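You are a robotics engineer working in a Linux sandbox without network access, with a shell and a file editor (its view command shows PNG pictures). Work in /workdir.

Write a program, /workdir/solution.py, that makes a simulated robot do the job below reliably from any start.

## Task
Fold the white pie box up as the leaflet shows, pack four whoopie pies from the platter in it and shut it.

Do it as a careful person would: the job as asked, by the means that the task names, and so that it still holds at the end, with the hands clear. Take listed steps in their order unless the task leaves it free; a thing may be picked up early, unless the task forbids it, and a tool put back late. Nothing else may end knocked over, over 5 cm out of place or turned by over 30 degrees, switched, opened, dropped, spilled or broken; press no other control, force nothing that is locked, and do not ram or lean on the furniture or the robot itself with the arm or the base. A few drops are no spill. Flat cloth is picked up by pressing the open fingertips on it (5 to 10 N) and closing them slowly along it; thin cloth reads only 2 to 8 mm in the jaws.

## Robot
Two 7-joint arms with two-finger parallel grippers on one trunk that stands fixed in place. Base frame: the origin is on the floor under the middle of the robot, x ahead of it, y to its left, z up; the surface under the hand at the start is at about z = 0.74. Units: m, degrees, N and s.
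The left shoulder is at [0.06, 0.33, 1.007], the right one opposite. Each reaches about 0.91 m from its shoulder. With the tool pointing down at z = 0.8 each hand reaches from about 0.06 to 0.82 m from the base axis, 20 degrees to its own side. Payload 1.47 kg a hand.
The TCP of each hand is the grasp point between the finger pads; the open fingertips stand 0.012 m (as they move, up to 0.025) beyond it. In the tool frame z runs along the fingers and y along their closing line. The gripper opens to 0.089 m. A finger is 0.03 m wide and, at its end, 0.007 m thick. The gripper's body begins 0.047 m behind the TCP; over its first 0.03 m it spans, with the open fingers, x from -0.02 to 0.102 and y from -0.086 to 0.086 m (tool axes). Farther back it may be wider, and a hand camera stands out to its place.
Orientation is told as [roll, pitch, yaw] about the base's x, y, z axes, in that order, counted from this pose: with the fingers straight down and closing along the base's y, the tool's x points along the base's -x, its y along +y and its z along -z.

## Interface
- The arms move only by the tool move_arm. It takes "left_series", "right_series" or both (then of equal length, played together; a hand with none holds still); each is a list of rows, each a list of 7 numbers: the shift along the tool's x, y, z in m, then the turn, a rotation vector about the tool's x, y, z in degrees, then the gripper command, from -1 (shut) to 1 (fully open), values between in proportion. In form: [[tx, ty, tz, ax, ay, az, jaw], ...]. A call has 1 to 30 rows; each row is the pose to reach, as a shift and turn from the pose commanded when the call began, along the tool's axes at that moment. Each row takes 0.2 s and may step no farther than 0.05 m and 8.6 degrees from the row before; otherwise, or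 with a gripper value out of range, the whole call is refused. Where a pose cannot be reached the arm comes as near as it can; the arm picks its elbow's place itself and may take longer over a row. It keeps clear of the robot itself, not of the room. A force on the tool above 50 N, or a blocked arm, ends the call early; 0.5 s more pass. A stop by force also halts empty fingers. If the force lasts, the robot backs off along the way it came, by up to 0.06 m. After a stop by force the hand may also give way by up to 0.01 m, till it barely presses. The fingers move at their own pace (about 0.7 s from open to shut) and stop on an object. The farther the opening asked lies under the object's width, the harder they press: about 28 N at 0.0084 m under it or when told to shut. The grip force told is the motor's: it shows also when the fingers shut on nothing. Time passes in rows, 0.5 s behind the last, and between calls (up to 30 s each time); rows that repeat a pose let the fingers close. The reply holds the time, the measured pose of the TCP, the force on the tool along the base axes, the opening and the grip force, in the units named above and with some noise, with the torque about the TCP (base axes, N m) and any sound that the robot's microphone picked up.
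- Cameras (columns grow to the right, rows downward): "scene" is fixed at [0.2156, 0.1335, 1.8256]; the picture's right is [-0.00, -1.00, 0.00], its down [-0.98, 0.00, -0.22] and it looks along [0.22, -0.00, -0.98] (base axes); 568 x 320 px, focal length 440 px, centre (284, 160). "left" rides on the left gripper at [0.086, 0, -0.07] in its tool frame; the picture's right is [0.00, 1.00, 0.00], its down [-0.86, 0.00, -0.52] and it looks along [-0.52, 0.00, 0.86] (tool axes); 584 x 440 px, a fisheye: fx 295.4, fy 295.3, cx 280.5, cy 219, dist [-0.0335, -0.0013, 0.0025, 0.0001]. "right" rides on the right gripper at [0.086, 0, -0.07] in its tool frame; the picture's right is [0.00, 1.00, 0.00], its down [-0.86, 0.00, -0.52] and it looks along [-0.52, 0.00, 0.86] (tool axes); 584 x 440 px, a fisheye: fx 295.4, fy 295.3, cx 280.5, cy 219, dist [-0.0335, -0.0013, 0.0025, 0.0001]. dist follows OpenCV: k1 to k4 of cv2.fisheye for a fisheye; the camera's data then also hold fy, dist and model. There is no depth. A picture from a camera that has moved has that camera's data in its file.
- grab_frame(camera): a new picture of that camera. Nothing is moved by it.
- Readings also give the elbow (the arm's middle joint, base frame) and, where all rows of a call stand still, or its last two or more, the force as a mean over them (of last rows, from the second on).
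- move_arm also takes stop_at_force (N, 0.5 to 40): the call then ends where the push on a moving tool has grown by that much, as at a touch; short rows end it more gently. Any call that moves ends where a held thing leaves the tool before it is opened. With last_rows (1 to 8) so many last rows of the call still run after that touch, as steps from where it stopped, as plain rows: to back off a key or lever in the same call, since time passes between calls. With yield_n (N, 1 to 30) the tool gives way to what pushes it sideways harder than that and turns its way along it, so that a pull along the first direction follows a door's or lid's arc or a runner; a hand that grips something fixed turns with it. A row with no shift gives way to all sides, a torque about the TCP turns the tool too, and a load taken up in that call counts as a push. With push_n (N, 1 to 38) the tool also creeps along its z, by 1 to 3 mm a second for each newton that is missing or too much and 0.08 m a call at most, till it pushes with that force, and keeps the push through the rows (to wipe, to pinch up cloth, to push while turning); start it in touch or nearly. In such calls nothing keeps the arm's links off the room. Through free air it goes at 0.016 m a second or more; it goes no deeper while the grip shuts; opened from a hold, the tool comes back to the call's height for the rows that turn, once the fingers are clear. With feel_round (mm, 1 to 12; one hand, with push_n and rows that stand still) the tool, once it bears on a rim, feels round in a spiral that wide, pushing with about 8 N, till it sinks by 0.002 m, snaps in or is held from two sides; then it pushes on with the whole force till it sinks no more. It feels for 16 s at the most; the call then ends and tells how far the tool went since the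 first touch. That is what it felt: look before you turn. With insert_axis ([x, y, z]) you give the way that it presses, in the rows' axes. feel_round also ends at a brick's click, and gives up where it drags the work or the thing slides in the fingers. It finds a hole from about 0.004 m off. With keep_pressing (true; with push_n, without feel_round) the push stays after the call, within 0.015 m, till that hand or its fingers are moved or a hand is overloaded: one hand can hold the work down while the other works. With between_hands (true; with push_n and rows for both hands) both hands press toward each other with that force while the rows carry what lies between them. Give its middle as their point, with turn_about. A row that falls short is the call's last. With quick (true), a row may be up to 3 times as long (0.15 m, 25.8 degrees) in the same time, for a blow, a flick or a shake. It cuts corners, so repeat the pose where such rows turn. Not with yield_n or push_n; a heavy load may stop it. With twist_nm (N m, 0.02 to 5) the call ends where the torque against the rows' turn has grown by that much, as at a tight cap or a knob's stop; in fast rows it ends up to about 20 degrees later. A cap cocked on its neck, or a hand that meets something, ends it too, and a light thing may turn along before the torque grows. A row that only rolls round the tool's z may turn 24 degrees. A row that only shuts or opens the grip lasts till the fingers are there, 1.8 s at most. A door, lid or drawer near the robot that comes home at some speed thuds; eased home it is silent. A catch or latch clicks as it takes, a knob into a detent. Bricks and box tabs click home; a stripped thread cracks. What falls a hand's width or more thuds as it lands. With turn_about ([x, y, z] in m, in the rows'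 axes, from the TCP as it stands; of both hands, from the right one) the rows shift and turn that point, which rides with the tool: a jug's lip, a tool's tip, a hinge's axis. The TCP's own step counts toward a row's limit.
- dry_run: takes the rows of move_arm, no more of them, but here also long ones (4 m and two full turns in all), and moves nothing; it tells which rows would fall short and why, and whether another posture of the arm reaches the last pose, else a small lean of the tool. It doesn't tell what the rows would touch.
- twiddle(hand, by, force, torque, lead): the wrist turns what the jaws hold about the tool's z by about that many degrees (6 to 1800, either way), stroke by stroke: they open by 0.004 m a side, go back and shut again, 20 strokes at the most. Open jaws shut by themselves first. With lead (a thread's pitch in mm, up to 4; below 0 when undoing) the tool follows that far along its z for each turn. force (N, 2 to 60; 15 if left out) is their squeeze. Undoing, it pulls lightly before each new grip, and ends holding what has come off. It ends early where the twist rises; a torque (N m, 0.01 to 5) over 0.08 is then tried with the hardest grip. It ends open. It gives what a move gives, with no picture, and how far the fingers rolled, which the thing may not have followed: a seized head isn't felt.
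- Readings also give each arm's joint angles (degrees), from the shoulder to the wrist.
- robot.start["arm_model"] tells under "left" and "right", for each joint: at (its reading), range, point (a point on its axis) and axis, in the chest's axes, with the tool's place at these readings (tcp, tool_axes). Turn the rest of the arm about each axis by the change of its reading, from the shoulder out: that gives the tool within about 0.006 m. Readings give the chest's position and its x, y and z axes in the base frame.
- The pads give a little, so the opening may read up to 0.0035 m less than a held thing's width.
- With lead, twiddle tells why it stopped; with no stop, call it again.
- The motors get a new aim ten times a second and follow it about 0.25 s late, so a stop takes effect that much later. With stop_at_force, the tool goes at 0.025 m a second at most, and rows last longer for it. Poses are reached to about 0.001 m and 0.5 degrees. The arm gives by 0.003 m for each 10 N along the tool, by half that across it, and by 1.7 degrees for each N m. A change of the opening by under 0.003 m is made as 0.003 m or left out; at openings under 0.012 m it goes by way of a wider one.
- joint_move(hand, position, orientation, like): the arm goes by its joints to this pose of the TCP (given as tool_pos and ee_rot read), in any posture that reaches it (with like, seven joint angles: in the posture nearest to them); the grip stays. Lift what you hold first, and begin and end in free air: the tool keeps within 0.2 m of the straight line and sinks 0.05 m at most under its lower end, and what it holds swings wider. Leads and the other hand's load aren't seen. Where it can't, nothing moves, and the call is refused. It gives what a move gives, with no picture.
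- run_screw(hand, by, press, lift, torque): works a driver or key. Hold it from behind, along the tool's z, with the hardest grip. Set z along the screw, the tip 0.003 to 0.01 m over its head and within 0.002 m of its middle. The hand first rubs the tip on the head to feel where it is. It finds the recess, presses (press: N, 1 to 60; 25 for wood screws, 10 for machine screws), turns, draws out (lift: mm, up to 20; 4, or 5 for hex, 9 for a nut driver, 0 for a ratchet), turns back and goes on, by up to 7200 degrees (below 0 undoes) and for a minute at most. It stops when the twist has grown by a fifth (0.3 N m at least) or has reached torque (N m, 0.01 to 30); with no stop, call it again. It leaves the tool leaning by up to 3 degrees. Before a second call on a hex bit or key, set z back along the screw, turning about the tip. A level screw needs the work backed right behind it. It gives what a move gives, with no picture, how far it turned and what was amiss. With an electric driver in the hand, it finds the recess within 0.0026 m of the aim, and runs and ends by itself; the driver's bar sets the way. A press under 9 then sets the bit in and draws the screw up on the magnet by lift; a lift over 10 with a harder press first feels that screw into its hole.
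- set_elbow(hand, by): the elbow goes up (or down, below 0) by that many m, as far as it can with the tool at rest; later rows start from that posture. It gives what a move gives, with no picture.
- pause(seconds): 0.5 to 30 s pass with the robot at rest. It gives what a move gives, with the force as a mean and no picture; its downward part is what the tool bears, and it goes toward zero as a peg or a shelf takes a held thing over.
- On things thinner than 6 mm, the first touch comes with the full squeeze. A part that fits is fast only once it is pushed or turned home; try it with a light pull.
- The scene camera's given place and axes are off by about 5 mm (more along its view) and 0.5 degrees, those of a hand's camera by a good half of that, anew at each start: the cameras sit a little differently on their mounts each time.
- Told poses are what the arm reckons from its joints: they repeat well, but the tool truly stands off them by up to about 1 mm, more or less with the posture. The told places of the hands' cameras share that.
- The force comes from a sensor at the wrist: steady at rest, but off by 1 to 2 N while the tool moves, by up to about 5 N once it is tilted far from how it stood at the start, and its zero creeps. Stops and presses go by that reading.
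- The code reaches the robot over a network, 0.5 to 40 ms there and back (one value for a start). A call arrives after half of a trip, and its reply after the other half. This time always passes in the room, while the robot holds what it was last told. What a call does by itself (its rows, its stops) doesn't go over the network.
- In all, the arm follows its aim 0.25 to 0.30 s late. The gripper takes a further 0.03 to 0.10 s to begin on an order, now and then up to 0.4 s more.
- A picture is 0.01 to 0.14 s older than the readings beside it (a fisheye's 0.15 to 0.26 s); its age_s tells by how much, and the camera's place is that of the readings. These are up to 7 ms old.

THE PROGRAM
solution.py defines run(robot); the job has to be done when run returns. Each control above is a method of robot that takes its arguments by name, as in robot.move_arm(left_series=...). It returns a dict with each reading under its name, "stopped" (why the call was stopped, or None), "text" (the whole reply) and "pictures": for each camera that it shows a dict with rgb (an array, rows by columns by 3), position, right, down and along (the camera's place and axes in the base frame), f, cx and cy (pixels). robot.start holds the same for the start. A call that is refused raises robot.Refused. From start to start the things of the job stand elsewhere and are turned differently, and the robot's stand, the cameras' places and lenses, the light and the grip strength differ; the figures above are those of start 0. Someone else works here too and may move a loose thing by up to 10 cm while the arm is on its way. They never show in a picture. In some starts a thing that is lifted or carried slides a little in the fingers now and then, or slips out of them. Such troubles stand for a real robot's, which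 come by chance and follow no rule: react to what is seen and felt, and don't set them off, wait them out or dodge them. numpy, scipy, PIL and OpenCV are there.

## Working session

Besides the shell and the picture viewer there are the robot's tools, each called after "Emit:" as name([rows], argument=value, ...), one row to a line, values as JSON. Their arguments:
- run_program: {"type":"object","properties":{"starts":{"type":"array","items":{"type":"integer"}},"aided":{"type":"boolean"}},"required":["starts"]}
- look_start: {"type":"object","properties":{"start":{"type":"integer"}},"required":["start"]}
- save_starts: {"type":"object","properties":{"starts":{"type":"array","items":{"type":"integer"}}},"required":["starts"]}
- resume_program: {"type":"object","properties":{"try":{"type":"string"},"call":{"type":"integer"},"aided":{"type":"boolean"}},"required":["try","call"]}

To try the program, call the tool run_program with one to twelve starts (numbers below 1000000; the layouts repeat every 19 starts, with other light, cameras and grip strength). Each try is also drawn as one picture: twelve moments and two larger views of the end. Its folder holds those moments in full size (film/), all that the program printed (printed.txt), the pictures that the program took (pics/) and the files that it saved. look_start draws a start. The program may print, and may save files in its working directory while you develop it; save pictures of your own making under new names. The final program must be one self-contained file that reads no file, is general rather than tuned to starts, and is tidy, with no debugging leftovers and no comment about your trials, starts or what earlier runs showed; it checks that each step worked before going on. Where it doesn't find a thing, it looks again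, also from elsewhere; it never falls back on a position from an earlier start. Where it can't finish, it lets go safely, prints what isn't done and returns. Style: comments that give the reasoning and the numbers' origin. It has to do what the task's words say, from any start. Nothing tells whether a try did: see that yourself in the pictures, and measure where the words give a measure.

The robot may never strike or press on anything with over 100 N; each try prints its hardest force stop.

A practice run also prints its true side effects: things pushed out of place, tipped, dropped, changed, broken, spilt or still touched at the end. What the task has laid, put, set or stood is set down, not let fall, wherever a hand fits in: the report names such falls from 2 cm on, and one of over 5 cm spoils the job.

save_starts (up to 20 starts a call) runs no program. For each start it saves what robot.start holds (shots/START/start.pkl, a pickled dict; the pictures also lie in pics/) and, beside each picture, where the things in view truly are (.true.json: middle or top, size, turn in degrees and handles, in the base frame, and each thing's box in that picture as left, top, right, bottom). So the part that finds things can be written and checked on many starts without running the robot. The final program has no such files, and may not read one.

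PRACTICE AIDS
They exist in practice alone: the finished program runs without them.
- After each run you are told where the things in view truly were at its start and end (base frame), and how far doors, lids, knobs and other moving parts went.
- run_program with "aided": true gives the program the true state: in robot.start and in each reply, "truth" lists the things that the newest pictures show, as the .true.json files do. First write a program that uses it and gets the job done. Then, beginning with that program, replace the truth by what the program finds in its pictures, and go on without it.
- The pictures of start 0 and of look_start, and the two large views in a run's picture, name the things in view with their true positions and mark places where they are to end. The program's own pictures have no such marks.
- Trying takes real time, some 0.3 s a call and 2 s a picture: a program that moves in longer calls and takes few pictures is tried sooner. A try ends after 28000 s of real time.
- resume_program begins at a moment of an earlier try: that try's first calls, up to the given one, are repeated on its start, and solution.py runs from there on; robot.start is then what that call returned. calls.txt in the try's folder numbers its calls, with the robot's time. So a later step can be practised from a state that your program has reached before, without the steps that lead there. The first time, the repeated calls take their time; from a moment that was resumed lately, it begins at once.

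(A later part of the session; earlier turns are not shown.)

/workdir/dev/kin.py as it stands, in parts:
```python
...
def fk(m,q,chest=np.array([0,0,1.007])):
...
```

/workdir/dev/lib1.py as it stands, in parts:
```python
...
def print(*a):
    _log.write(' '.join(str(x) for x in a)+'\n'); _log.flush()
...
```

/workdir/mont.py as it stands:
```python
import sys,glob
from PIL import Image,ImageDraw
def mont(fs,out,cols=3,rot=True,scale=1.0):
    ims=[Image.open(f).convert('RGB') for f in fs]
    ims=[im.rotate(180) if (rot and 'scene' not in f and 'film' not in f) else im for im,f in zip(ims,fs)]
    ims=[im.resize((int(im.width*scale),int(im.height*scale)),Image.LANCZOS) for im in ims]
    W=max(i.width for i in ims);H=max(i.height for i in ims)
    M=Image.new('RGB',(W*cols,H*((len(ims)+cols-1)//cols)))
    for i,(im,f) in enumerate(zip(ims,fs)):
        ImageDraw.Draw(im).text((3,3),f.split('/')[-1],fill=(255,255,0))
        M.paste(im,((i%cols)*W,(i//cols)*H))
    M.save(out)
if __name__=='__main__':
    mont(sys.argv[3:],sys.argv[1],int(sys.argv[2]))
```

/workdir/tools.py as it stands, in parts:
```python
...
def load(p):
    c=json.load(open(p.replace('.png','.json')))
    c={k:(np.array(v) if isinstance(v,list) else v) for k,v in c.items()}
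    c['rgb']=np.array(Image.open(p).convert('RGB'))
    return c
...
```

```bash
cd /workdir; sed -e 's/<run:[0-9]*//; s/  */ /g; s/\[ /[/g; s/ \]/]/g' runs/035_start17/log.txt | grep -v LOOK | awk '/== slide_blank/,/== raise_side 1/ {print} /squeeze|roll_front:9[2-4]/ {print} /== raise_lid/,/#283/ {print}' | head -95 | cut -c1-200; echo; sed -n '/== shut/,$p' runs/035_start17/log.txt | sed -e 's/<run:[0-9]*//; s/  */ /g; s/\[ /[/g; s/ \]/]/g' | cut -c1-220; cat dev/kin.py
```

```text
== slide_blank call 10 6 [485. 240. -4.]
 #11 t14 slide_blank:805<make_room:793 | l [-0.3 210.2 80.3] F[-0.1 -0. 0.] w0.0 g23 | r [-0.3 -124.7 79.8] F[0.1 0. 0.1] w0.0 g23 {'X': 504.0, 'Y': 289.0, 'Z': 741.0, 'yaw': -2.0}
 #13 t15 slide_blank:807<make_room:793 | l [-0.9 210.1 12.] F[0.1 0.1 0.4] w0.0 g23 | r [-0.6 -125.2 11.] F[-0. 0.2 0.] w0.0 g23 
 #14 t16 slide_blank:808<make_room:793 | l [0.1 210.7 3.6] F[-0. 0.2 0.8] w0.0 g22 
 #15 t17 slide_blank:808<make_room:793 | r [0. -124.7 3.1] F[0.3 0.2 1.1] w0.0 g22 
 #16 t20 slide_blank:817<make_room:793 | l [-10.9 160.1 5.4] F[0.4 0.6 0.1] w0.0 g23 | r [-21.3 -175.5 4.7] F[-0.3 -0.2 0.2] w0.0 g22 {'X': 488.0, 'Y': 247.0, 'yaw': -4.0}
 #22 t26 approach:660<raise_side:840 | r [-169.6 -0.2 78.2] F[0. -0.1 0.1] w39.6 g0 
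 #24 t27 approach:662<raise_side:840 | r [-168.5 -0.1 7.7] F[-0.1 -0. 0.1] w39.6 g0 
 #25 t28 approach:663<raise_side:840 | r [-168.2 -0.3 0.3] F[-0.1 -0.2 0.7] w39.6 g0 
 #26 t30 hold:767<approach:667 | l [9.6 14.1 10.6] F[0. -0.4 0.1] w0.0 g22 
 #27 t32 hold:768<approach:667 | l [9.5 13.3 5.7] F[0.3 -0.6 1.2] w0.0 g22 
 #28 t33 hold:769<approach:667 | l [9.4 13.7 4.1] F[1.3 -2.3 18.9] w0.0 g22 
 #29 t34 play:674<stroke:683 | l [9.3 13.8 4.1] F[9.5 -1.4 18.] w0.0 g22 | r [-159.2 0.2 0.1] F[-11.1 -0.8 3.9] w39.6 g0 
 #30 t40 play:674<stroke:698 | l [9.1 14.9 4.1] F[5.2 -1.3 17.8] w0.0 g22 | r [-109.4 0.7 41.4] F[-3.8 1. 1.9] w39.3 g0 {'near side': 89.5, 'X': 490.0}
 #31 t42 play:674<stroke:699 | l [9.2 14.9 4.] F[1.3 -0.7 17.9] w0.0 g22 | r [-156.2 0.2 21.5] F[0.2 0. 0.] w39.6 g0 {'near side': 43.5}
 #32 t43 play:674<raise_side:842 | l [9.2 14.9 4.] F[1.4 -1.1 17.4] w0.0 g22 | r [-156.5 0.1 24.7] F[0.3 -0.2 -0.1] w39.6 g0 
 #33 t49 play:674<raise_side:845 | l [9.3 14.9 4.1] F[4.2 -1.2 18.1] w0.0 g22 | r [-74.4 0.4 29.2] F[-9.6 -2.1 4.2] w39.6 g0 {'near side': 140.0, 'near back ear': -11.2, 'near front ear': -11.3}
 #34 t52 play:674<raise_side:846 | l [9.3 14.9 4.] F[1.7 -0.8 17.5] w0.0 g22 | r [-116.4 0. 90.3] F[-0.1 -0.3 0.2] w39.6 g0 {'near side': 79.7, 'near back ear': -0.8, 'near front ear': -0.8}
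 #35 t54 raise_side:847<<lambda>:1073 | l [9.3 14.9 4.] F[1.7 -1. 17.5] w0.0 g22 | r [-90.7 -118.7 130.1] F[-0.1 -0.1 0.3] w39.6 g0 
== raise_side 1 call 41
 #124 t199 squeeze:898<roll_front:921 | l [91.7 35.2 21.6] F[0.5 0.3 0.2] w3.2 g25 | r [0.9 -86.1 8.8] F[-0.5 -2.2 4.8] w24.0 g22 {'inner wall': 69.2, 'wall top': 92.2}
 #125 t200 squeeze:898<roll_front:921 | l [91.6 35.3 21.8] F[0.7 1.2 0.5] w3.2 g25 | r [0.6 -86.6 9.3] F[-0.5 -1.9 1.] w21.9 g24 {'inner wall': 76.2, 'wall top': 87.4}
 #126 t202 squeeze:898<roll_front:921 | l [91.4 35.1 22.8] F[-0.1 1.6 2.1] w2.7 g25 | r [0.5 -87.9 11.8] F[0.4 -2.2 -1.7] w19.6 g22 {'inner wall': 85.5, 'wall top': 81.3, 'Z': 743.0}
 #127 t203 squeeze:898<roll_front:921 | l [91.3 34.5 23.4] F[-0.5 1.8 3.7] w2.7 g25 | r [0.2 -89.2 13.9] F[0.8 -2.4 -3.8] w18.0 g19 {'inner wall': 91.6, 'wall top': 77.4, 'Z': 745.0}
 #128 t205 squeeze:898<roll_front:921 | l [91.4 34.9 23.7] F[-0.6 2.4 4.6] w3.2 g25 | r [-0.5 -91.4 16.4] F[0.7 -3. -4.4] w12.1 g22 {'inner wall': 107.1, 'wall top': 70.0}
 #129 t206 squeeze:898<roll_front:925 | l [91.8 35.3 22.4] F[0.3 2. 2.4] w3.2 g25 | r [0.6 -91.9 12.5] F[-0.1 -2.5 -0.4] w10.4 g18 {'inner wall': 108.9}
 #130 t208 squeeze:898<roll_front:925 | l [91.2 34.9 21.7] F[0.9 0.5 0.6] w3.2 g25 | r [0.1 -93.1 9.6] F[-0.1 -1.2 1.7] w9.2 g15 {'Z': 742.0}
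 #131 t209 squeeze:898<roll_front:925 | l [91.2 35. 21.4] F[0.6 0. 0.3] w3.2 g25 | r [0.3 -93. 8.9] F[0.3 -0.5 3.2] w9.2 g15 
 #132 t210 roll_front:927 | l [91.4 34.9 22.2] F[0.6 -0.2 0.9] w2.7 g25 | r [0.9 -93.5 8.] F[0.2 -0.1 0.7] w39.6 g0 {'inner wall': 103.5, 'wall top': 75.4}
 #133 t212 unpinch:786<roll_front:930 | l [91.4 35. 22.4] F[0.4 -0.3 0.5] w36.0 g0 
 #134 t214 roll_front:931 | l [60. 120.5 141.] F[0.1 0. 0.3] w36.0 g0 | r [-0. -93.6 79.7] F[-0.3 0.1 0.1] w39.6 g0 
 #135 t215 roll_front:933 | r [0.4 -92.1 79.5] F[-0.1 -0.2 0.1] w0.0 g22 
 #136 t216 roll_front:934 | r [0.1 -91.5 63.7] F[0.1 -0.3 0.] w0.0 g22 
 #137 t217 roll_front:935 | r [0.2 -92.2 55.] F[-0.3 -0.5 0.9] w0.0 g23 {'wall top': 80.5, 'inner wall': 98.6}
 #138 t219 roll_front:936 | r [0.1 -91.8 53.9] F[1.4 0.8 25.5] w0.0 g22 {'wall top': 85.4, 'inner wall': 93.8}
 #139 t223 roll_front:937 | r [0. -91.9 53.6] F[1.4 0.9 25.3] w0.0 g22 {'wall top': 88.6, 'inner wall': 90.6}
 #140 t225 roll_front:938 | r [0.1 -92.6 57.5] F[0. -0.2 -0.3] w0.0 g23 
== raise_lid call 241
 #242 t394 raise_lid:977 | l [0.8 168.8 255.6] F[0.8 0.1 0.5] w88.7 g0 
 #243 t395 raise_lid:977 | l [0.5 169. 254.5] F[0.6 -0.3 0.] w88.7 g0 
 #244 t397 hold:767<raise_lid:978 | r [-1.6 10. 9.9] F[-0.2 0. 0.6] w0.0 g23 
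 #245 t398 hold:768<raise_lid:978 | r [-2. 10.1 5.9] F[-0.3 -0.1 0.9] w0.0 g22 
 #246 t400 hold:769<raise_lid:978 | r [-1.8 10.3 4.4] F[0.7 3. 14.2] w0.0 g22 
 #247 t401 pinch:775<raise_lid:979 | l [90.1 268.3 98.] F[0.4 -0.1 -0.2] w44.0 g0 | r [-1.9 10.2 4.4] F[0.6 3. 14.2] w0.0 g22 
 #249 t402 pinch:777<raise_lid:979 | l [89.7 268.5 19.1] F[0.8 -0.2 0.1] w44.4 g0 | r [-1.9 10.2 4.4] F[0.4 2.7 14.5] w0.0 g22 
 #250 t403 pinch:778<raise_lid:979 | l [85.6 267.7 18.6] F[0.6 -0.7 0.1] w20.1 g0 | r [-1.9 10.2 4.4] F[0.7 2.8 14.2] w0.0 g22 
 #251 t405 pinch:779<raise_lid:979 | l [86.1 268.1 18.9] F[2.9 -0.1 1.1] w3.2 g25 | r [-2.3 9.9 4.4] F[-0.2 1.8 14.9] w0.0 g22 {'far wing': 89.8}
 >> 252 ['the left wrist leant on something, up to 5 N']
 #252 t411 raise_lid:980 | l [86.7 83.3 173.2] F[2.4 4. -8.3] w3.2 g24 | r [-2.5 9.1 4.4] F[-1. 0. 18.4] w0.0 g23 {'back wall': 89.6}
 #253 t414 raise_lid:981 | l [86.4 225.9 115.2] F[2.1 -0.9 -0.7] w3.2 g25 | r [-2.8 9.4 4.4] F[-0.9 -0.2 16.4] w0.0 g22 
 #254 t416 unpinch:786<raise_lid:982 | l [86.2 225.8 115.7] F[0.6 0.2 -0.1] w36.0 g0 | r [-2.8 9.4 4.4] F[-0.9 -0.2 16.3] w0.0 g22 
 #255 t417 raise_lid:983 | l [86.8 175. 188.6] F[0.7 0.2 0.] w36.0 g0 | r [-2.8 9.4 4.4] F[-0.3 0.4 15.7] w0.0 g22 
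== pack call 262
 #263 t426 pack:989 | l [1.1 259.3 274.4] F[0.3 0. 0.] w88.7 g0 
 #264 t428 pack:990 | r [7.5 -301.2 253.1] F[-0.2 0.1 0.2] w88.7 g0 {'back wall': 33.0}
 pie [572. -76. 766.]
 #266 t430 pack:992 | r [90.7 -206.8 68.9] F[-0.2 -0.2 0.3] w73.6 g0 
 pie [572. -76. 766.]
 #268 t431 pack:994 | r [90.3 -206.7 15.3] F[0. 0. 0.5] w73.6 g0 
 #269 t432 pack:995 | r [91. -207. 15.8] F[-0.3 0. 0.1] w55.6 g0 
 #270 t434 pack:996 | r [91. -206.9 16.1] F[-0.3 -0. -0.1] w47.9 g2 
 #271 t435 pack:997 | r [90.5 -207.2 71.2] F[-0.3 -0.1 -0.1] w47.9 g2 
 #273 t438 pack:999 | r [36.2 36.4 71.8] F[-0.5 0.1 0.] w47.9 g2 
 #275 t439 pack:1001 | r [36.8 36.9 14.1] F[-0.2 -0.3 -0.2] w47.9 g2 
 #276 t440 pack:1002 | r [36.6 37. 8.3] F[-0.2 -0.2 -0.1] w47.9 g3 
 #277 t441 pack:1003 | r [36.5 37.1 8.3] F[-0.2 -0.1 0.2] w64.4 g0 
 #278 t442 pack:1004 | r [36.3 36.1 89.6] F[-0.5 -0.4 -0.4] w64.4 g0 
 #284 t449 pack:989 | l [1. 258.6 274.7] F[0.5 -0.2 -0.2] w88.7 g0 
 #285 t451 pack:990 | r [7.5 -301.5 252.9] F[-0.3 0. 0.2] w88.4 g0 
 pie [664. -78. 766.]
 #287 t453 pack:992 | r [182.6 -209.5 69.3] F[0. -0.2 0.4] w73.6 g0 
 pie [664. -78. 766.]
 #289 t454 pack:994 | r [183.3 -209.5 16.2] F[-0.2 0. 0.2] w73.6 g0 
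 #290 t455 pack:995 | r [183.5 -209.6 16.4] F[-0.3 -0.2 0.1] w56.4 g0 
 #291 t456 pack:996 | r [183.5 -209.7 16.5] F[-0.1 -0.1 0.1] w47.6 g2 
 #292 t458 pack:997 | r [183. -209.4 71.2] F[-0.3 -0.1 -0.2] w47.6 g2 
 #294 t461 pack:999 | r [-35.5 37.4 71.5] F[-0.2 -0.1 0.1] w47.6 g2 
 #296 t462 pack:1001 | r [-35.4 37.4 14.2] F[-0.1 0. 0.] w47.6 g3 
 #297 t463 pack:1002 | r [-35.2 37.5 7.8] F[-0.3 -0.1 0.] w47.6 g3 
 #298 t464 pack:1003 | r [-35.3 37.6 7.5] F[-0.2 -0.1 0.3] w63.9 g0 
 #299 t466 pack:1004 | r [-35.8 37.2 90.1] F[-0.2 -0.1 0.4] w63.9 g0 
 #305 t471 pack:989 | l [1.1 258.8 274.3] F[0.1 -0.1 0.] w88.7 g0 
 #306 t472 pack:990 | r [7.9 -301.8 253.5] F[-0.1 0. 0.5] w88.7 g0 
 pie [570. -162. 766.]
 #308 t474 pack:992 | r [88.4 -292.7 67.9] F[-0.2 -0.1 0.2] w74.0 g0 
 pie [570. -162. 766.]
 #310 t476 pack:994 | r [88.4 -292.5 15.1] F[-0.2 0. 0.4] w74.0 g0 
 #311 t477 pack:995 | r [88.2 -292.5 15.4] F[-0.3 0. 0.1] w55.9 g0 
 #312 t478 pack:996 | r [88.6 -292.5 15.8] F[-0.3 -0.1 0.3] w47.9 g2 
 #313 t480 pack:997 | r [88.7 -293.1 71.] F[-0.1 -0.1 0.1] w47.9 g2 
 #315 t482 pack:999 | r [36. -35.4 70.9] F[-0.1 -0.1 0.] w47.9 g2 
 #317 t483 pack:1001 | r [36.7 -34.5 13.1] F[-0.1 0.3 0.] w47.9 g2 
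 #318 t484 pack:1002 | r [36.3 -34.8 7.4] F[-0.2 0.2 0.1] w47.9 g3 
 #319 t486 pack:1003 | r [36.5 -34.6 7.7] F[-0. 0.1 0.3] w63.6 g0 
 #320 t487 pack:1004 | r [36.5 -35.2 90.] F[-0.2 0.1 0.] w63.6 g0 

== shut call 350
 #351 t518 shut:1026 | l [0.4 168.3 254.1] F[0.6 0.1 -0.6] w88.7 g0 | r [-0.9 -90.7 253.8] F[-0.4 -0.2 0.5] w88.4 g0 
 #352 t519 shut:1026 | l [0.4 169.3 254.3] F[0.4 -0.1 -0.6] w88.7 g0 | r [-0.8 -90.4 254.1] F[0. 0.1 0.6] w88.4 g0 
 #353 t521 shut:1027 | r [-0.3 -130.1 95.5] F[-0.1 0.2 0.4] w0.0 g22 
 #355 t522 shut:1029 | r [-0.5 -112.6 25.1] F[-0.2 -0.1 0.3] w0.0 g23 {'Y': 132.0}
 #356 t526 shut:1030 | l [-1.2 324.2 29.5] F[0.3 -0.5 -0.2] w0.0 g22 
 #357 t532 shut:1031 | l [-0.8 12.9 163.9] F[0.7 0.9 -0.2] w0.0 g23 {'lid': 39.4, 'Y': 130.0}
 #358 t533 shut:1031 | l [-1.4 2.2 156.4] F[0.7 0.2 0.4] w0.0 g22 {'lid': 44.4}
 #359 t535 shut:1034 | r [-1.6 -164.6 164.8] F[-0.2 0. 0.5] w0.0 g22 {'back wall': 90.5}
 #360 t537 shut:1035 | l [-2.2 -24.2 121.9] F[0.5 0. 0.3] w0.0 g22 {'lid': 61.4}
 #362 t539 shut:1037 | r [-0.3 -105.2 153.9] F[-0.2 0. 0.3] w0.0 g23 
 #363 t541 shut:1038 | r [-0.2 -105.6 122.7] F[0.4 -0.9 1.6] w0.0 g22 {'flap': 52.2, 'lid': 63.0}
 #364 t542 shut:1040 | l [-2.1 -13.9 140.8] F[0.5 -0.3 -0.5] w0.0 g22 | r [-0.4 -105.6 122.9] F[-0.1 -0.3 1.1] w0.0 g21 
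 #365 t544 shut:1041 | l [-1.8 124.9 39.3] F[0.6 -0.7 -0.2] w0.0 g22 | r [-0.4 -105.8 122.8] F[-0.3 -0.2 1.] w0.0 g22 {'back wall': 88.6, 'near back ear': 89.5, 'far back ear': 89.5}
 #366 t545 shut:1043 | l [-1.9 111.2 39.5] F[0.4 2.3 0.1] w0.0 g22 | r [-0.1 -106. 123.1] F[0.1 -1. 1.1] w0.0 g22 {'flap': 55.1, 'back wall': 90.5}
 #368 t546 shut:1048 | l [-2.2 110.7 39.6] F[0.7 2.8 -0.2] w0.0 g22 | r [-0.3 -103.3 119.] F[0.6 -2. 1.6] w0.0 g22 {'flap': 66.9}
 #369 t548 shut:1048 | l [-2.2 110.7 39.6] F[0.5 2.9 -0.3] w0.0 g22 | r [-0.6 -100. 114.8] F[0.1 -2.6 1.8] w0.0 g21 {'flap': 77.6}
 #370 t549 shut:1048 | l [-2.3 110.6 39.6] F[0.7 3.5 -0.2] w0.0 g22 | r [-0.7 -97.3 111.5] F[0.3 -3.1 2.] w0.0 g22 {'flap': 85.9}
 #371 t550 shut:1048 | l [-2.2 110.3 39.7] F[-0.2 4.6 0.4] w0.0 g22 | r [-0.7 -94. 105.7] F[0.5 -3.5 2.1] w0.0 g22 {'flap': 97.1}
 #372 t551 shut:1048 | l [-2.5 110.1 39.7] F[-0.1 5. 0.1] w0.0 g22 | r [-1.4 -91. 98.1] F[0.1 -3.5 2.1] w0.0 g22 {'flap': 107.8, 'lid': 65.0, 'X': 479.0}
 #373 t553 shut:1048 | l [-2.3 109.8 39.8] F[0. 4.6 0.] w0.0 g22 | r [-1.6 -92.5 84.7] F[0.6 -3.6 1.7] w0.0 g22 {'flap': 112.2, 'lid': 69.4}
 #374 t554 shut:1048 | l [-2.2 109.7 39.8] F[0.3 4.2 -0.2] w0.0 g22 | r [-1.5 -94.3 73.6] F[0.1 -3.2 1.5] w0.0 g22 {'lid': 73.1, 'Y': 128.0}
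 #375 t556 shut:1048 | l [-2.2 109.4 39.8] F[0.4 3.7 -0.3] w0.0 g22 | r [-1.7 -95.4 63.8] F[0.4 -2.7 1.4] w0.0 g22 {'lid': 76.2}
 #376 t557 shut:1048 | l [-2.2 109.3 39.8] F[0.3 3.8 -0.2] w0.0 g22 | r [-1.6 -96.3 54.3] F[-0.7 -3.3 2.1] w0.0 g22 {'lid': 79.4}
 #377 t559 shut:1050 | l [-2.1 110.9 39.6] F[0.3 0.1 -0.3] w0.0 g22 | r [0.1 -109.4 53.8] F[-0. 0.1 0.6] w0.0 g23 {'flap': 93.8, 'back wall': 88.7, 'lid': 81.1}
 #378 t560 shut:1052 | r [1.7 -63.5 105.3] F[0.9 -0.1 0.7] w0.0 g23 
 #379 t566 shut:1054 | r [0.4 -66.1 52.7] F[0.1 -0.2 1.5] w0.0 g21 {'flap': 86.8, 'lid': 92.9}
 #380 t568 shut:1055 | r [0.3 -65.7 69.5] F[0. 0.3 0.2] w0.0 g22 
 #381 t569 shut:1056 | l [-2.3 130.3 40.1] F[0.4 -0.4 -0.2] w0.0 g23 
#387 LOOK q 0.94 [479.7 127. -0.2] err [0. 0.3 0.1] {'back wall': (89, 87.6), 'lid': (88, 92.9), 'flap': (87, 86.8), 'near back ear': (90, 89.5), 'far back ear': (90, 89.5)} clicks 2 pies [(37.0, 36.0, 17.0), (-35.0, 37.
END 387 575.1 {'wall top': 87.6, 'lid': 92.9, 'flap': 86.8, 'inner wall': 91.6, 'front wall': 89.4, 'near front ear': 89.6, 'far front ear': 89.6, 'back wall': 87.6, 'far back ear': 89.5, 'near back ear': 89.5}
import numpy as np
from scipy.spatial.transform import Rotation as Rot
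def fk(m,q,chest=np.array([0,0,1.007])):
    Rm=np.eye(3); t=np.zeros(3); ax=[];pt=[]
    for a,p,d in zip(np.array(m['axis']),np.array(m['point']),np.radians(np.array(q)-m['at'])):
        a=Rm@a/np.linalg.norm(a); p=Rm@p+t; ax.append(a); pt.append(p)
        S=Rot.from_rotvec(a*d).as_matrix(); Rm=S@Rm; t=S@(t-p)+p
    tcp=Rm@m['tcp']+t; ax=np.array(ax); pt=np.array(pt)
    J=np.vstack([np.cross(ax,tcp-pt).T,ax.T])
    return tcp+chest,Rm@np.array(m['tool_axes']).T,J,pt+chest
```

```bash
cd /workdir; cat > /tmp/v/k.py <<'E'
import sys,pickle; sys.path.insert(0,'/workdir/dev')
from kin import *
np.set_printoptions(suppress=True,precision=0,linewidth=200)
M=pickle.load(open('/workdir/shots/0/start.pkl','rb'))['arm_model']
from scipy.optimize import least_squares
def ik(h,p,yaw,like):
    G=Rot.from_euler('z',yaw,degrees=True).as_matrix()@np.diag([-1,1,-1])
    def f(q):
        t,Rm,_,_=fk(M[h],q); return np.r_[(t-p)*1000,Rot.from_matrix(Rm@G.T).as_rotvec(degrees=True)*5,(q-like)*.01]
    q=least_squares(f,np.array(like,float)).x; return q,fk(M[h],q)[3][3]*1000
for h,like,P,yaw in (('left',[10,-22,-15,128,-6,72,-150],[(400,320),(425,430),(485,430),(380,430),(425,300),(485,300),(380,300)],20),('right',[50,5,-5,105,0,72,-135],[(400,60),(425,170),(485,170),(380,170),(425,40),(485,40),(380,40)],0)):
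    for p in P: print(h,p,*ik(h,np.array([*p,1007])/1000,yaw,like))
E
python /tmp/v/k.py
```

```text
left (400, 320) [  15.  -27.  -11.  136.   -5.   71. -153.] [ -23.  362. 1291.]
left (425, 430) [  10.  -21.  -22.  129.   -8.   70. -168.] [   7.  359. 1298.]
left (485, 430) [   9.   -8.  -21.  119.   -3.   69. -171.] [  70.  347. 1304.]
left (380, 430) [   8.  -30.  -21.  136.  -11.   72. -167.] [ -41.  364. 1285.]
left (425, 300) [  16.  -22.  -10.  132.   -4.   70. -152.] [   4.  355. 1298.]
left (485, 300) [  16.  -10.  -11.  121.   -2.   69. -154.] [  63.  339. 1304.]
left (380, 300) [  16.  -31.   -8.  139.   -5.   72. -150.] [ -41.  366. 1285.]
right (400, 60) [  52.    8.   -3.  101.    0.   71. -131.] [ 119. -259. 1290.]
right (425, 170) [  56.   30.   -2.   69.    1.   80. -127.] [ 171. -173. 1234.]
right (485, 170) [  51.   42.   -3.   50.    2.   88. -131.] [ 210. -149. 1190.]
right (380, 170) [  58.   24.   -1.   79.    1.   77. -123.] [ 148. -189. 1254.]
right (425, 40) [  50.    8.   -5.  100.    1.   71. -135.] [ 124. -261. 1289.]
right (485, 40) [  46.   17.   -6.   88.    2.   74. -140.] [ 159. -235. 1271.]
right (380, 40) [  52.    2.   -3.  107.    0.   70. -131.] [ 102. -281. 1297.]
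```

```bash
cd /workdir; ls runs/035_start17/pics | grep png | tr '\n' ' '; cd runs/035_start17/pics; python ../../../mont.py /tmp/v/a.png 3 265_right.png 267_right.png 272_right.png 337_right.png 345_left.png 346_right.png 361_right.png 386_left.png 387_right.png
```

```text
000_left.png 000_right.png 000_scene.png 004_left.png 005_right.png 010_left.png 011_right.png 014_left.png 023_left.png 024_right.png 027_right.png 048_left.png 049_right.png 052_left.png 074_left.png 075_right.png 081_right.png 087_right.png 098_left.png 099_right.png 102_right.png 119_left.png 120_right.png 123_left.png 171_left.png 172_right.png 174_right.png 183_left.png 184_right.png 189_left.png 195_left.png 205_left.png 206_right.png 210_left.png 231_left.png 232_right.png 234_left.png 255_left.png 256_right.png 260_left.png 276_left.png 277_right.png 285_left.png 299_left.png 300_right.png 303_right.png 305_right.png 310_right.png 312_right.png 321_left.png 322_right.png 325_right.png 327_right.png 332_right.png 334_right.png 343_left.png 344_right.png 347_right.png 349_right.png 354_right.png 356_right.png 364_left.png 365_right.png 369_right.png 371_right.png 376_right.png 378_right.png 386_left.png 387_right.png 390_left.png 391_right.png 396_right.png 403_right.png 409_right.png 429_left.png 430_right.png Traceback (most recent call last):
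  File "/workdir/runs/035_start17/pics/../../../mont.py", line 14, in <module>
    mont(sys.argv[3:],sys.argv[1],int(sys.argv[2]))
    ~~~~^^^^^^^^^^^^^^^^^^^^^^^^^^^^^^^^^^^^^^^^^^^
  File "/workdir/runs/035_start17/pics/../../../mont.py", line 4, in mont
    ims=[Image.open(f).convert('RGB') for f in fs]
         ~~~~~~~~~~^^^
    fp = builtins.open(filename, "rb")
FileNotFoundError: [Errno 2] No such file or directory: '265_right.png'
```

```bash
cd /workdir && wc -l src/*.py dev/*.py && cat src/a_model.py src/b_vision.py
```

```text
  153 src/a_model.py
  223 src/b_vision.py
   95 src/c_ground.py
  164 src/d_arms.py
  445 src/e_job.py
    7 dev/aided.py
   73 dev/dbg.py
   36 dev/e1.py
   30 dev/e2.py
   14 dev/e3.py
   10 dev/kin.py
   71 dev/lib0.py
  133 dev/lib1.py
   12 dev/r.py
   19 dev/r0.py
  109 dev/s1.py
   60 dev/s2.py
   12 dev/tv.py
 1666 total
"""Fold the pie box, pack four whoopie pies in it and shut it.

Lengths are in mm, angles in degrees and forces in N. In the box's own frame the origin lies on
the table under the middle of the base, v runs towards the lid and u across, away from the robot.
"""
import itertools
import re

import cv2
import numpy as np
from scipy.spatial.transform import Rotation

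L, R = 'left', 'right'
TABLE = 740.0
UP = np.array([0.0, 0.0, 1.0])


class Trouble(Exception):
    """A step did not go as planned; the hands let go, look again and may retry."""


# ---------------------------------------------------------------------------------- geometry

def vec(*values):
    return np.array(values, float)


def sind(angle):
    return np.sin(np.radians(angle))


def cosd(angle):
    return np.cos(np.radians(angle))


def about(axis, angle):
    return Rotation.from_rotvec(np.asarray(axis, float) * angle, degrees=True).as_matrix()


def rx(angle):
    return about((1, 0, 0), angle)


def rz(angle):
    return about(UP, angle)


DOWN = np.diag([-1.0, 1.0, -1.0])  # the tool's axes at roll, pitch and yaw 0


def tip_reach(opening):
    """How far the fingertips stand beyond the TCP: they swing on 55 mm links, from 12 mm when
    wide open to 25 mm when nearly shut."""
    return np.sqrt(55 ** 2 - (opening / 2 - 9) ** 2) - 30.04


def shifted(pose, by):
    return pose[0] + by, pose[1], pose[2]


class Frame:
    """A place and heading on the table."""

    def __init__(self, x, y, yaw=0.0):
        self.place = vec(x, y, yaw)
        self.origin = vec(x, y, TABLE)
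        self.yaw = yaw
        self.axes = rz(yaw)

    def world(self, points):
        return self.origin + np.asarray(points, float) @ self.axes.T

    def local(self, points):
        return (np.asarray(points, float) - self.origin) @ self.axes

    def pose(self, tips, turn=np.eye(3), opening=0.0):
        """The hand's (TCP, axes, opening) that puts the middle of its fingertips at a point."""
        axes = self.axes @ turn @ DOWN
        return self.world(tips) - tip_reach(opening) * axes[:, 2], axes, opening

    def towards(self, other, step):
        """Frames from here to the other; a degree of turn counts as 5 mm of travel."""
        change = other.place - self.place
        count = int(max(np.hypot(*change[:2]), 5 * abs(change[2])) / step) + 1
        return [Frame(*(self.place + change * k / count)) for k in range(1, count + 1)]


# ---------------------------------------------------------------------------------- the blank

CARD = 3.0
NEAR, FAR = -1, 1
SIDE_NAME = {NEAR: 'near', FAR: 'far'}


def blank_panels():
    """name: (parent, point on the crease, way out from it, outline), all as the blank lies flat.
    The sizes were measured on close pictures of the blank."""
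    def band(v0, half0, v1, half1):
        return [(-half0, v0), (half0, v0), (half1, v1), (-half1, v1)]

    panels = {
        'base': (None, None, None, band(-96.5, 91.5, 96.5, 91.5)),
        'front wall': ('base', (0, -96.5), (0, -1), band(-96.5, 92.5, -147.7, 92.5)),
        'wall top': ('front wall', (0, -147.7), (0, -1), band(-147.7, 89, -154.7, 89)),
        'inner wall': ('wall top', (0, -154.7), (0, -1), band(-154.7, 89, -204.5, 86)),
        'back wall': ('base', (0, 96.5), (0, 1), band(96.5, 92.5, 147.7, 92.5)),
        'lid': ('back wall', (0, 147.7), (0, 1), band(147.7, 87, 330.5, 87)),
        'flap': ('lid', (0, 330.5), (0, 1), band(330.5, 81, 373, 70)),
    }
    for sign, name in SIDE_NAME.items():
        def mirror(*outline):
            return [(sign * u, v) for u, v in outline]

        side = name + ' side'
        panels[side] = ('base', (sign * 91.5, 0), (sign, 0),
                        mirror((91.5, -95), (142, -95), (142, 94), (91.5, 94)))
        panels[name + ' front ear'] = (side, (0, -93.5), (0, -1), mirror(
            (94.5, -93.5), (141, -93.5), (141, -134), (131, -154), (94.5, -154)))
        panels[name + ' back ear'] = (side, (0, 92), (0, 1), mirror(
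            (94, 92), (140, 92), (140, 132), (130, 151.3), (94, 151.3)))
        panels[name + ' wing'] = ('lid', (sign * 87, 0), (sign, 0), mirror(
            (87, 153), (94, 155), (103, 160), (113, 170), (129.5, 200), (129.5, 307), (87, 324)))
        panels[name + ' tab'] = ('inner wall', None, None, mirror(
            (33, -200), (67, -200), (67, -207.5), (33, -207.5)))
    return panels


PANELS = blank_panels()
CORNERS = {name: np.array([(u, v, z) for u, v in panel[3] for z in (0, CARD)], float)
           for name, panel in PANELS.items()}


class Box(Frame):
    """The box as last seen: where it stands and how far each crease is folded."""

    def __init__(self, x, y, yaw, folds=None):
        super().__init__(x, y, yaw)
        self.folds = dict(folds or {name: 0.0 for name, panel in PANELS.items() if panel[1]})

    def folded(self, changes):
        return Box(*self.place, {**self.folds, **changes})

    def corners(self):
        """Each panel's corners in the base frame; the creases lie halfway through the card."""
        placed = {None: (self.axes, self.origin)}
        for name, (parent, crease, out, _) in PANELS.items():
            axes, origin = placed[parent]
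            if self.folds.get(name):
                turn, pivot = about((out[1], -out[0], 0), self.folds[name]), vec(*crease, CARD / 2)
                axes, origin = axes @ turn, origin + axes @ (pivot - turn @ pivot)
            placed[name] = axes, origin
        return {name: placed[name][1] + CORNERS[name] @ placed[name][0].T for name in PANELS}


# ---------------------------------------------------------------------------------- seeing

CELL = 3.0                           # the table is mapped in cells of this size,
MAP_CORNER = vec(100, -520)          # from this corner on, over all that the arms can work on
MAP_SHAPE = (250, 460)
MAP_POINTS = np.dstack([*(MAP_CORNER[:, None, None] + CELL * np.indices(MAP_SHAPE)),
                        np.full(MAP_SHAPE, TABLE)])
GRIPPER_ROW = 375                    # the gripper's body fills a hand's picture from this row on
MOUNT_SPREAD = vec(2.5, 2.5, 4, 0.3, 0.3, 0.3)  # stated error of a hand camera's place and axes


def cells(points):
    """(column, row) in the map."""
    return ((np.asarray(points)[..., :2] - MAP_CORNER) / CELL)[..., ::-1]


def sample(image, at):
    at = np.asarray(at, np.float32)
    return cv2.remap(image, at[..., 0], at[..., 1], cv2.INTER_LINEAR)


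def fill(polygons):
    mask = np.zeros(MAP_SHAPE, np.uint8)
    for polygon in polygons:
        hull = cv2.convexHull(np.round(cells(polygon) * 16).astype(np.int32))
        cv2.fillConvexPoly(mask, hull, 1, shift=4)
    return mask


def grown(mask, by):
    size = 2 * int(round(abs(by) / CELL)) + 1
    disc = cv2.getStructuringElement(cv2.MORPH_ELLIPSE, (size, size))
    return (cv2.dilate if by > 0 else cv2.erode)(mask.astype(np.uint8), disc)


class View:
    """A hand camera's picture. The table is blue, the card neutral and the platter and pies brown,
    so blueness tells them apart in any shade; its levels are taken from the picture itself."""

    def __init__(self, hand, picture, mount):
        self.hand, self.picture = hand, picture
        self.rgb = np.asarray(picture['rgb'], np.float32).copy()
        self.rgb[GRIPPER_ROW:] = 0
        self.remount(mount)
        red, _, blue = self.from_above().transpose(2, 0, 1)
        blueness = (blue - red) / (blue + red + 10)
        work = (np.abs(MAP_POINTS[..., :2] - (430, 200)) < (200, 480)).all(-1)
        self.dark = 0.2 * np.percentile(red[work], 95)
        plain = work & (blue > self.dark) & (blueness > -0.22)
        if plain.sum() < 1000:
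            raise Trouble('the table is not in view')
        levels = np.percentile(blueness[plain], (10, 80))
        for _ in range(3):
            bluer = blueness[plain] > levels.mean()
            levels = vec(np.median(blueness[plain][~bluer]), np.median(blueness[plain][bluer]))
        self.table_ratio = (1 - levels[1]) / (1 + levels[1])
        self.contrast = levels[1] - levels[0]
        # Glare bleaches the table to about 0.4 of the contrast, so the divide lies below that.
        rise = (blueness - levels[0]) / self.contrast
        self.seen = np.maximum(red, blue) > self.dark
        self.cardness = np.clip((0.3 - rise) / 0.12, -1, 1) * (blue > self.dark) * (rise > -1.5)

    def remount(self, mount):
        """Correct the camera's told place and axes by a shift and a turn in its own axes."""
        told = np.array([self.picture[key] for key in ('right', 'down', 'along')])
        self.eye = np.array(self.picture['position']) * 1000 + mount[:3] @ told
        self.axes = about(mount[3:], 1) @ told

    def pixels(self, points):
        x, y, z = np.moveaxis((points - self.eye) @ self.axes.T, -1, 0)
        lens, radius = self.picture, np.hypot(x, y) + 1e-9
        angle = np.arctan2(radius, z)
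        scale = angle * np.polyval([*lens['dist'][::-1], 1], angle ** 2) / radius
        return np.stack([lens['cx'] + lens['f'] * scale * x, lens['cy'] + lens['fy'] * scale * y], -1)

    def from_above(self, height=0.0):
        return cv2.GaussianBlur(sample(self.rgb, self.pixels(MAP_POINTS + height * UP)), (0, 0), 0.7)

    def shadow(self, points):
        """Where on the table the camera sees these points."""
        scale = (self.eye[2] - TABLE) / np.maximum(self.eye[2] - points[..., 2:], 20)
        return self.eye[:2] + (points[..., :2] - self.eye[:2]) * scale

    def silhouette(self, box):
        return fill(self.shadow(corners) for corners in box.corners().values())

    def rim(self, box):
        """Points on the box's outline against the table, each as a blend of two of its corners,
        with the way along the outline and the way out of it."""
        corners, hulls, first = list(box.corners().values()), [], 0
        flat = self.shadow(np.vstack(corners))
        ends, blend = [], []
        for panel in corners:
            own = flat[first:first + len(panel)].astype(np.float32)
            hull = first + cv2.convexHull(own, clockwise=False, returnPoints=False)[:, 0]
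            hulls.append(flat[hull])
            first += len(panel)
            for a, b in zip(hull, np.roll(hull, -1)):
                count = int(np.linalg.norm(panel[a - first] - panel[b - first]) / 6)
                ends += [(a, b)] * count
                blend += [(k + 0.5) / count for k in range(count)]
        ends, blend = np.array(ends), np.array(blend)[:, None]
        along = flat[ends[:, 1]] - flat[ends[:, 0]]
        along /= np.linalg.norm(along, axis=1, keepdims=True) + 1e-9
        out = along[:, ::-1] * (1, -1)
        at = self.shadow(blended(box, ends, blend))
        probes = at[:, None] + out[:, None] * vec(1, 4, 8)[:, None]
        free = np.ones(len(at), bool)
        for hull in hulls:
            inward = (np.roll(hull, -1, 0) - hull)[:, ::-1] * (-1, 1)
            free &= ~(probes @ inward.T >= (hull * inward).sum(1)).all(-1).any(-1)
        return ends[free], blend[free], at[free], along[free], out[free]

    def edges(self, box, reach):
        """Look across the outline for the step from card to table, up to reach pixels away."""
        ends, blend, *flat = self.rim(box)
        at, along, out = (np.c_[part, np.zeros(len(part))] for part in flat)
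        start = self.pixels(at + TABLE * UP)
        normal = (self.pixels(at + along + TABLE * UP) - start)[:, ::-1] * (1, -1)
        normal *= np.sign((normal * (self.pixels(at + out + TABLE * UP) - start)).sum(1))[:, None]
        normal /= np.linalg.norm(normal, axis=1, keepdims=True) + 1e-9
        offsets = np.arange(-reach - 4, reach + 4.1, 0.5)
        line = start[:, None] + normal[:, None] * offsets[:, None]
        rgb = sum(sample(self.rgb, line + k * normal[:, None, ::-1] * (1, -1)) for k in (-1.5, 0, 1.5)) / 3
        # This mix is zero on the table, lit or shaded, and blurs evenly across an edge.
        warmth = rgb[..., 0] - self.table_ratio * rgb[..., 2]
        weights = np.exp(-(np.arange(1, 9) / 4.0) ** 2) * np.arange(1, 9)
        size = len(offsets) - 16
        step = sum(w * (warmth[:, 8 - k:8 - k + size] - warmth[:, 8 + k:8 + k + size])
                   for k, w in enumerate(weights / weights.sum(), 1))
        rows, best = np.arange(len(step)), step[:, 1:-1].argmax(1) + 1
        before, peak, after = (step[rows, best + k] for k in (-1, 0, 1))
        found = offsets[8 + best] + 0.25 * (after - before) / np.maximum(2 * peak - before - after, 1e-6)
        inside, outside = rgb[rows, best + 1], rgb[rows, best + 15]
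        lit = rgb[..., 2].min(1) > self.dark
        on_table = warmth[rows, best + 15] < 1.4 * self.contrast * outside[:, 2]
        good = (lit & on_table & (peak >= np.maximum(before, after))
                & (peak > 0.4 * self.contrast * np.maximum(inside[:, 2], outside[:, 2])))
        target = start + normal * found[:, None]
        return Edges(self, ends[good], blend[good], normal[good], target[good], lit.sum())


def blended(box, ends, blend):
    corners = np.vstack(list(box.corners().values()))
    return corners[ends[:, 0]] * (1 - blend) + corners[ends[:, 1]] * blend


class Edges:
    """Places in one picture where the card's edge was found, matched to points of the model."""

    def __init__(self, view, ends, blend, normal, target, sought):
        self.view, self.ends, self.blend = view, ends, blend
        self.normal, self.target, self.sought = normal, target, sought

    def misses(self, box):
        pixels = self.view.pixels(blended(box, self.ends, self.blend))
        return ((pixels - self.target) * self.normal).sum(1)


def fit_box(views, box, spread, mounts=None):
    """Fit the box's outline to the pictures. spread tells how far each crease that is to be
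    fitted may be off; with mounts, the cameras' mounting errors are fitted too. Returns the box
    and the share of its outline that lies within 1.5 pixels of an edge."""
    names, hands = list(spread), list(mounts or ())
    prior = np.r_[box.place, [box.folds[name] for name in names], np.zeros(6 * len(hands))]
    loose = np.r_[100, 100, 30, list(spread.values()), np.tile(MOUNT_SPREAD, len(hands))]

    def apply(state):
        for hand, mount in zip(hands, state[3 + len(names):].reshape(-1, 6)):
            mounts[hand] = mount
        for view in views if hands else ():
            view.remount(mounts[view.hand])
        return Box(*state[:3], {**box.folds, **dict(zip(names, state[3:]))})

    def misses(state):
        trial = apply(state)
        return np.concatenate([part.misses(trial) for part in edges])

    state = prior.copy()
    for reach in (12, 8, 5, 3, 3):
        edges = [view.edges(apply(state), reach) for view in views]
        miss = misses(state)
        slopes = np.array([misses(state + 0.01 * unit) - miss for unit in np.eye(len(state))]).T / 0.01
        change = np.zeros(len(state))
        for scale in (reach / 2, reach / 3, reach / 4, reach / 4):
            # Neighbouring points share their errors, so each counts as if good to 2 pixels only.
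            weighted = slopes.T / (1 + ((miss + slopes @ change) / scale) ** 2) / 2 ** 2
            change = np.linalg.solve(weighted @ slopes + np.diag(loose ** -2.0),
                                     (prior - state) / loose ** 2 - weighted @ miss)
        state = state + change
    close = (np.abs(misses(state)) < 1.5).sum()
    return apply(state), close / max(sum(part.sought for part in edges), 60)


def search_box(views, box, turns):
    """Slide the box's silhouette over the whole table, at each of these headings, to where its
    rim best divides card from table. Upright panels shift with the viewpoint, hence two rounds."""
    margin = 100
    maps = [np.pad(view.cardness.astype(np.float32), margin) for view in views]
    for _ in range(2):
        found = []
        for yaw in turns:
            trial, score = Box(*box.place[:2], yaw, box.folds), 0
            for view, cardness in zip(views, maps):
                mask = view.silhouette(trial)
                rim = 2.0 * mask - grown(mask, -15) - grown(mask, 15)
                score = score + cv2.matchTemplate(cardness, rim.astype(np.float32), cv2.TM_CCORR)
            offset = np.array(np.unravel_index(score.argmax(), score.shape)) - margin
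            found.append((score.max(), *(box.place[:2] + CELL * offset), yaw))
        box = Box(*max(found)[1:], box.folds)
        turns = box.yaw + vec(-4, -2, 0, 2, 4)
    return box


def scan_fold(views, box, name, angles):
    """The angle of one crease at which the silhouette covers most card and least table."""
    def score(angle):
        trial = box.folded({name: angle})
        return sum((view.silhouette(trial) * view.cardness).sum() for view in views)

    return box.folded({name: max(angles, key=score)})
```

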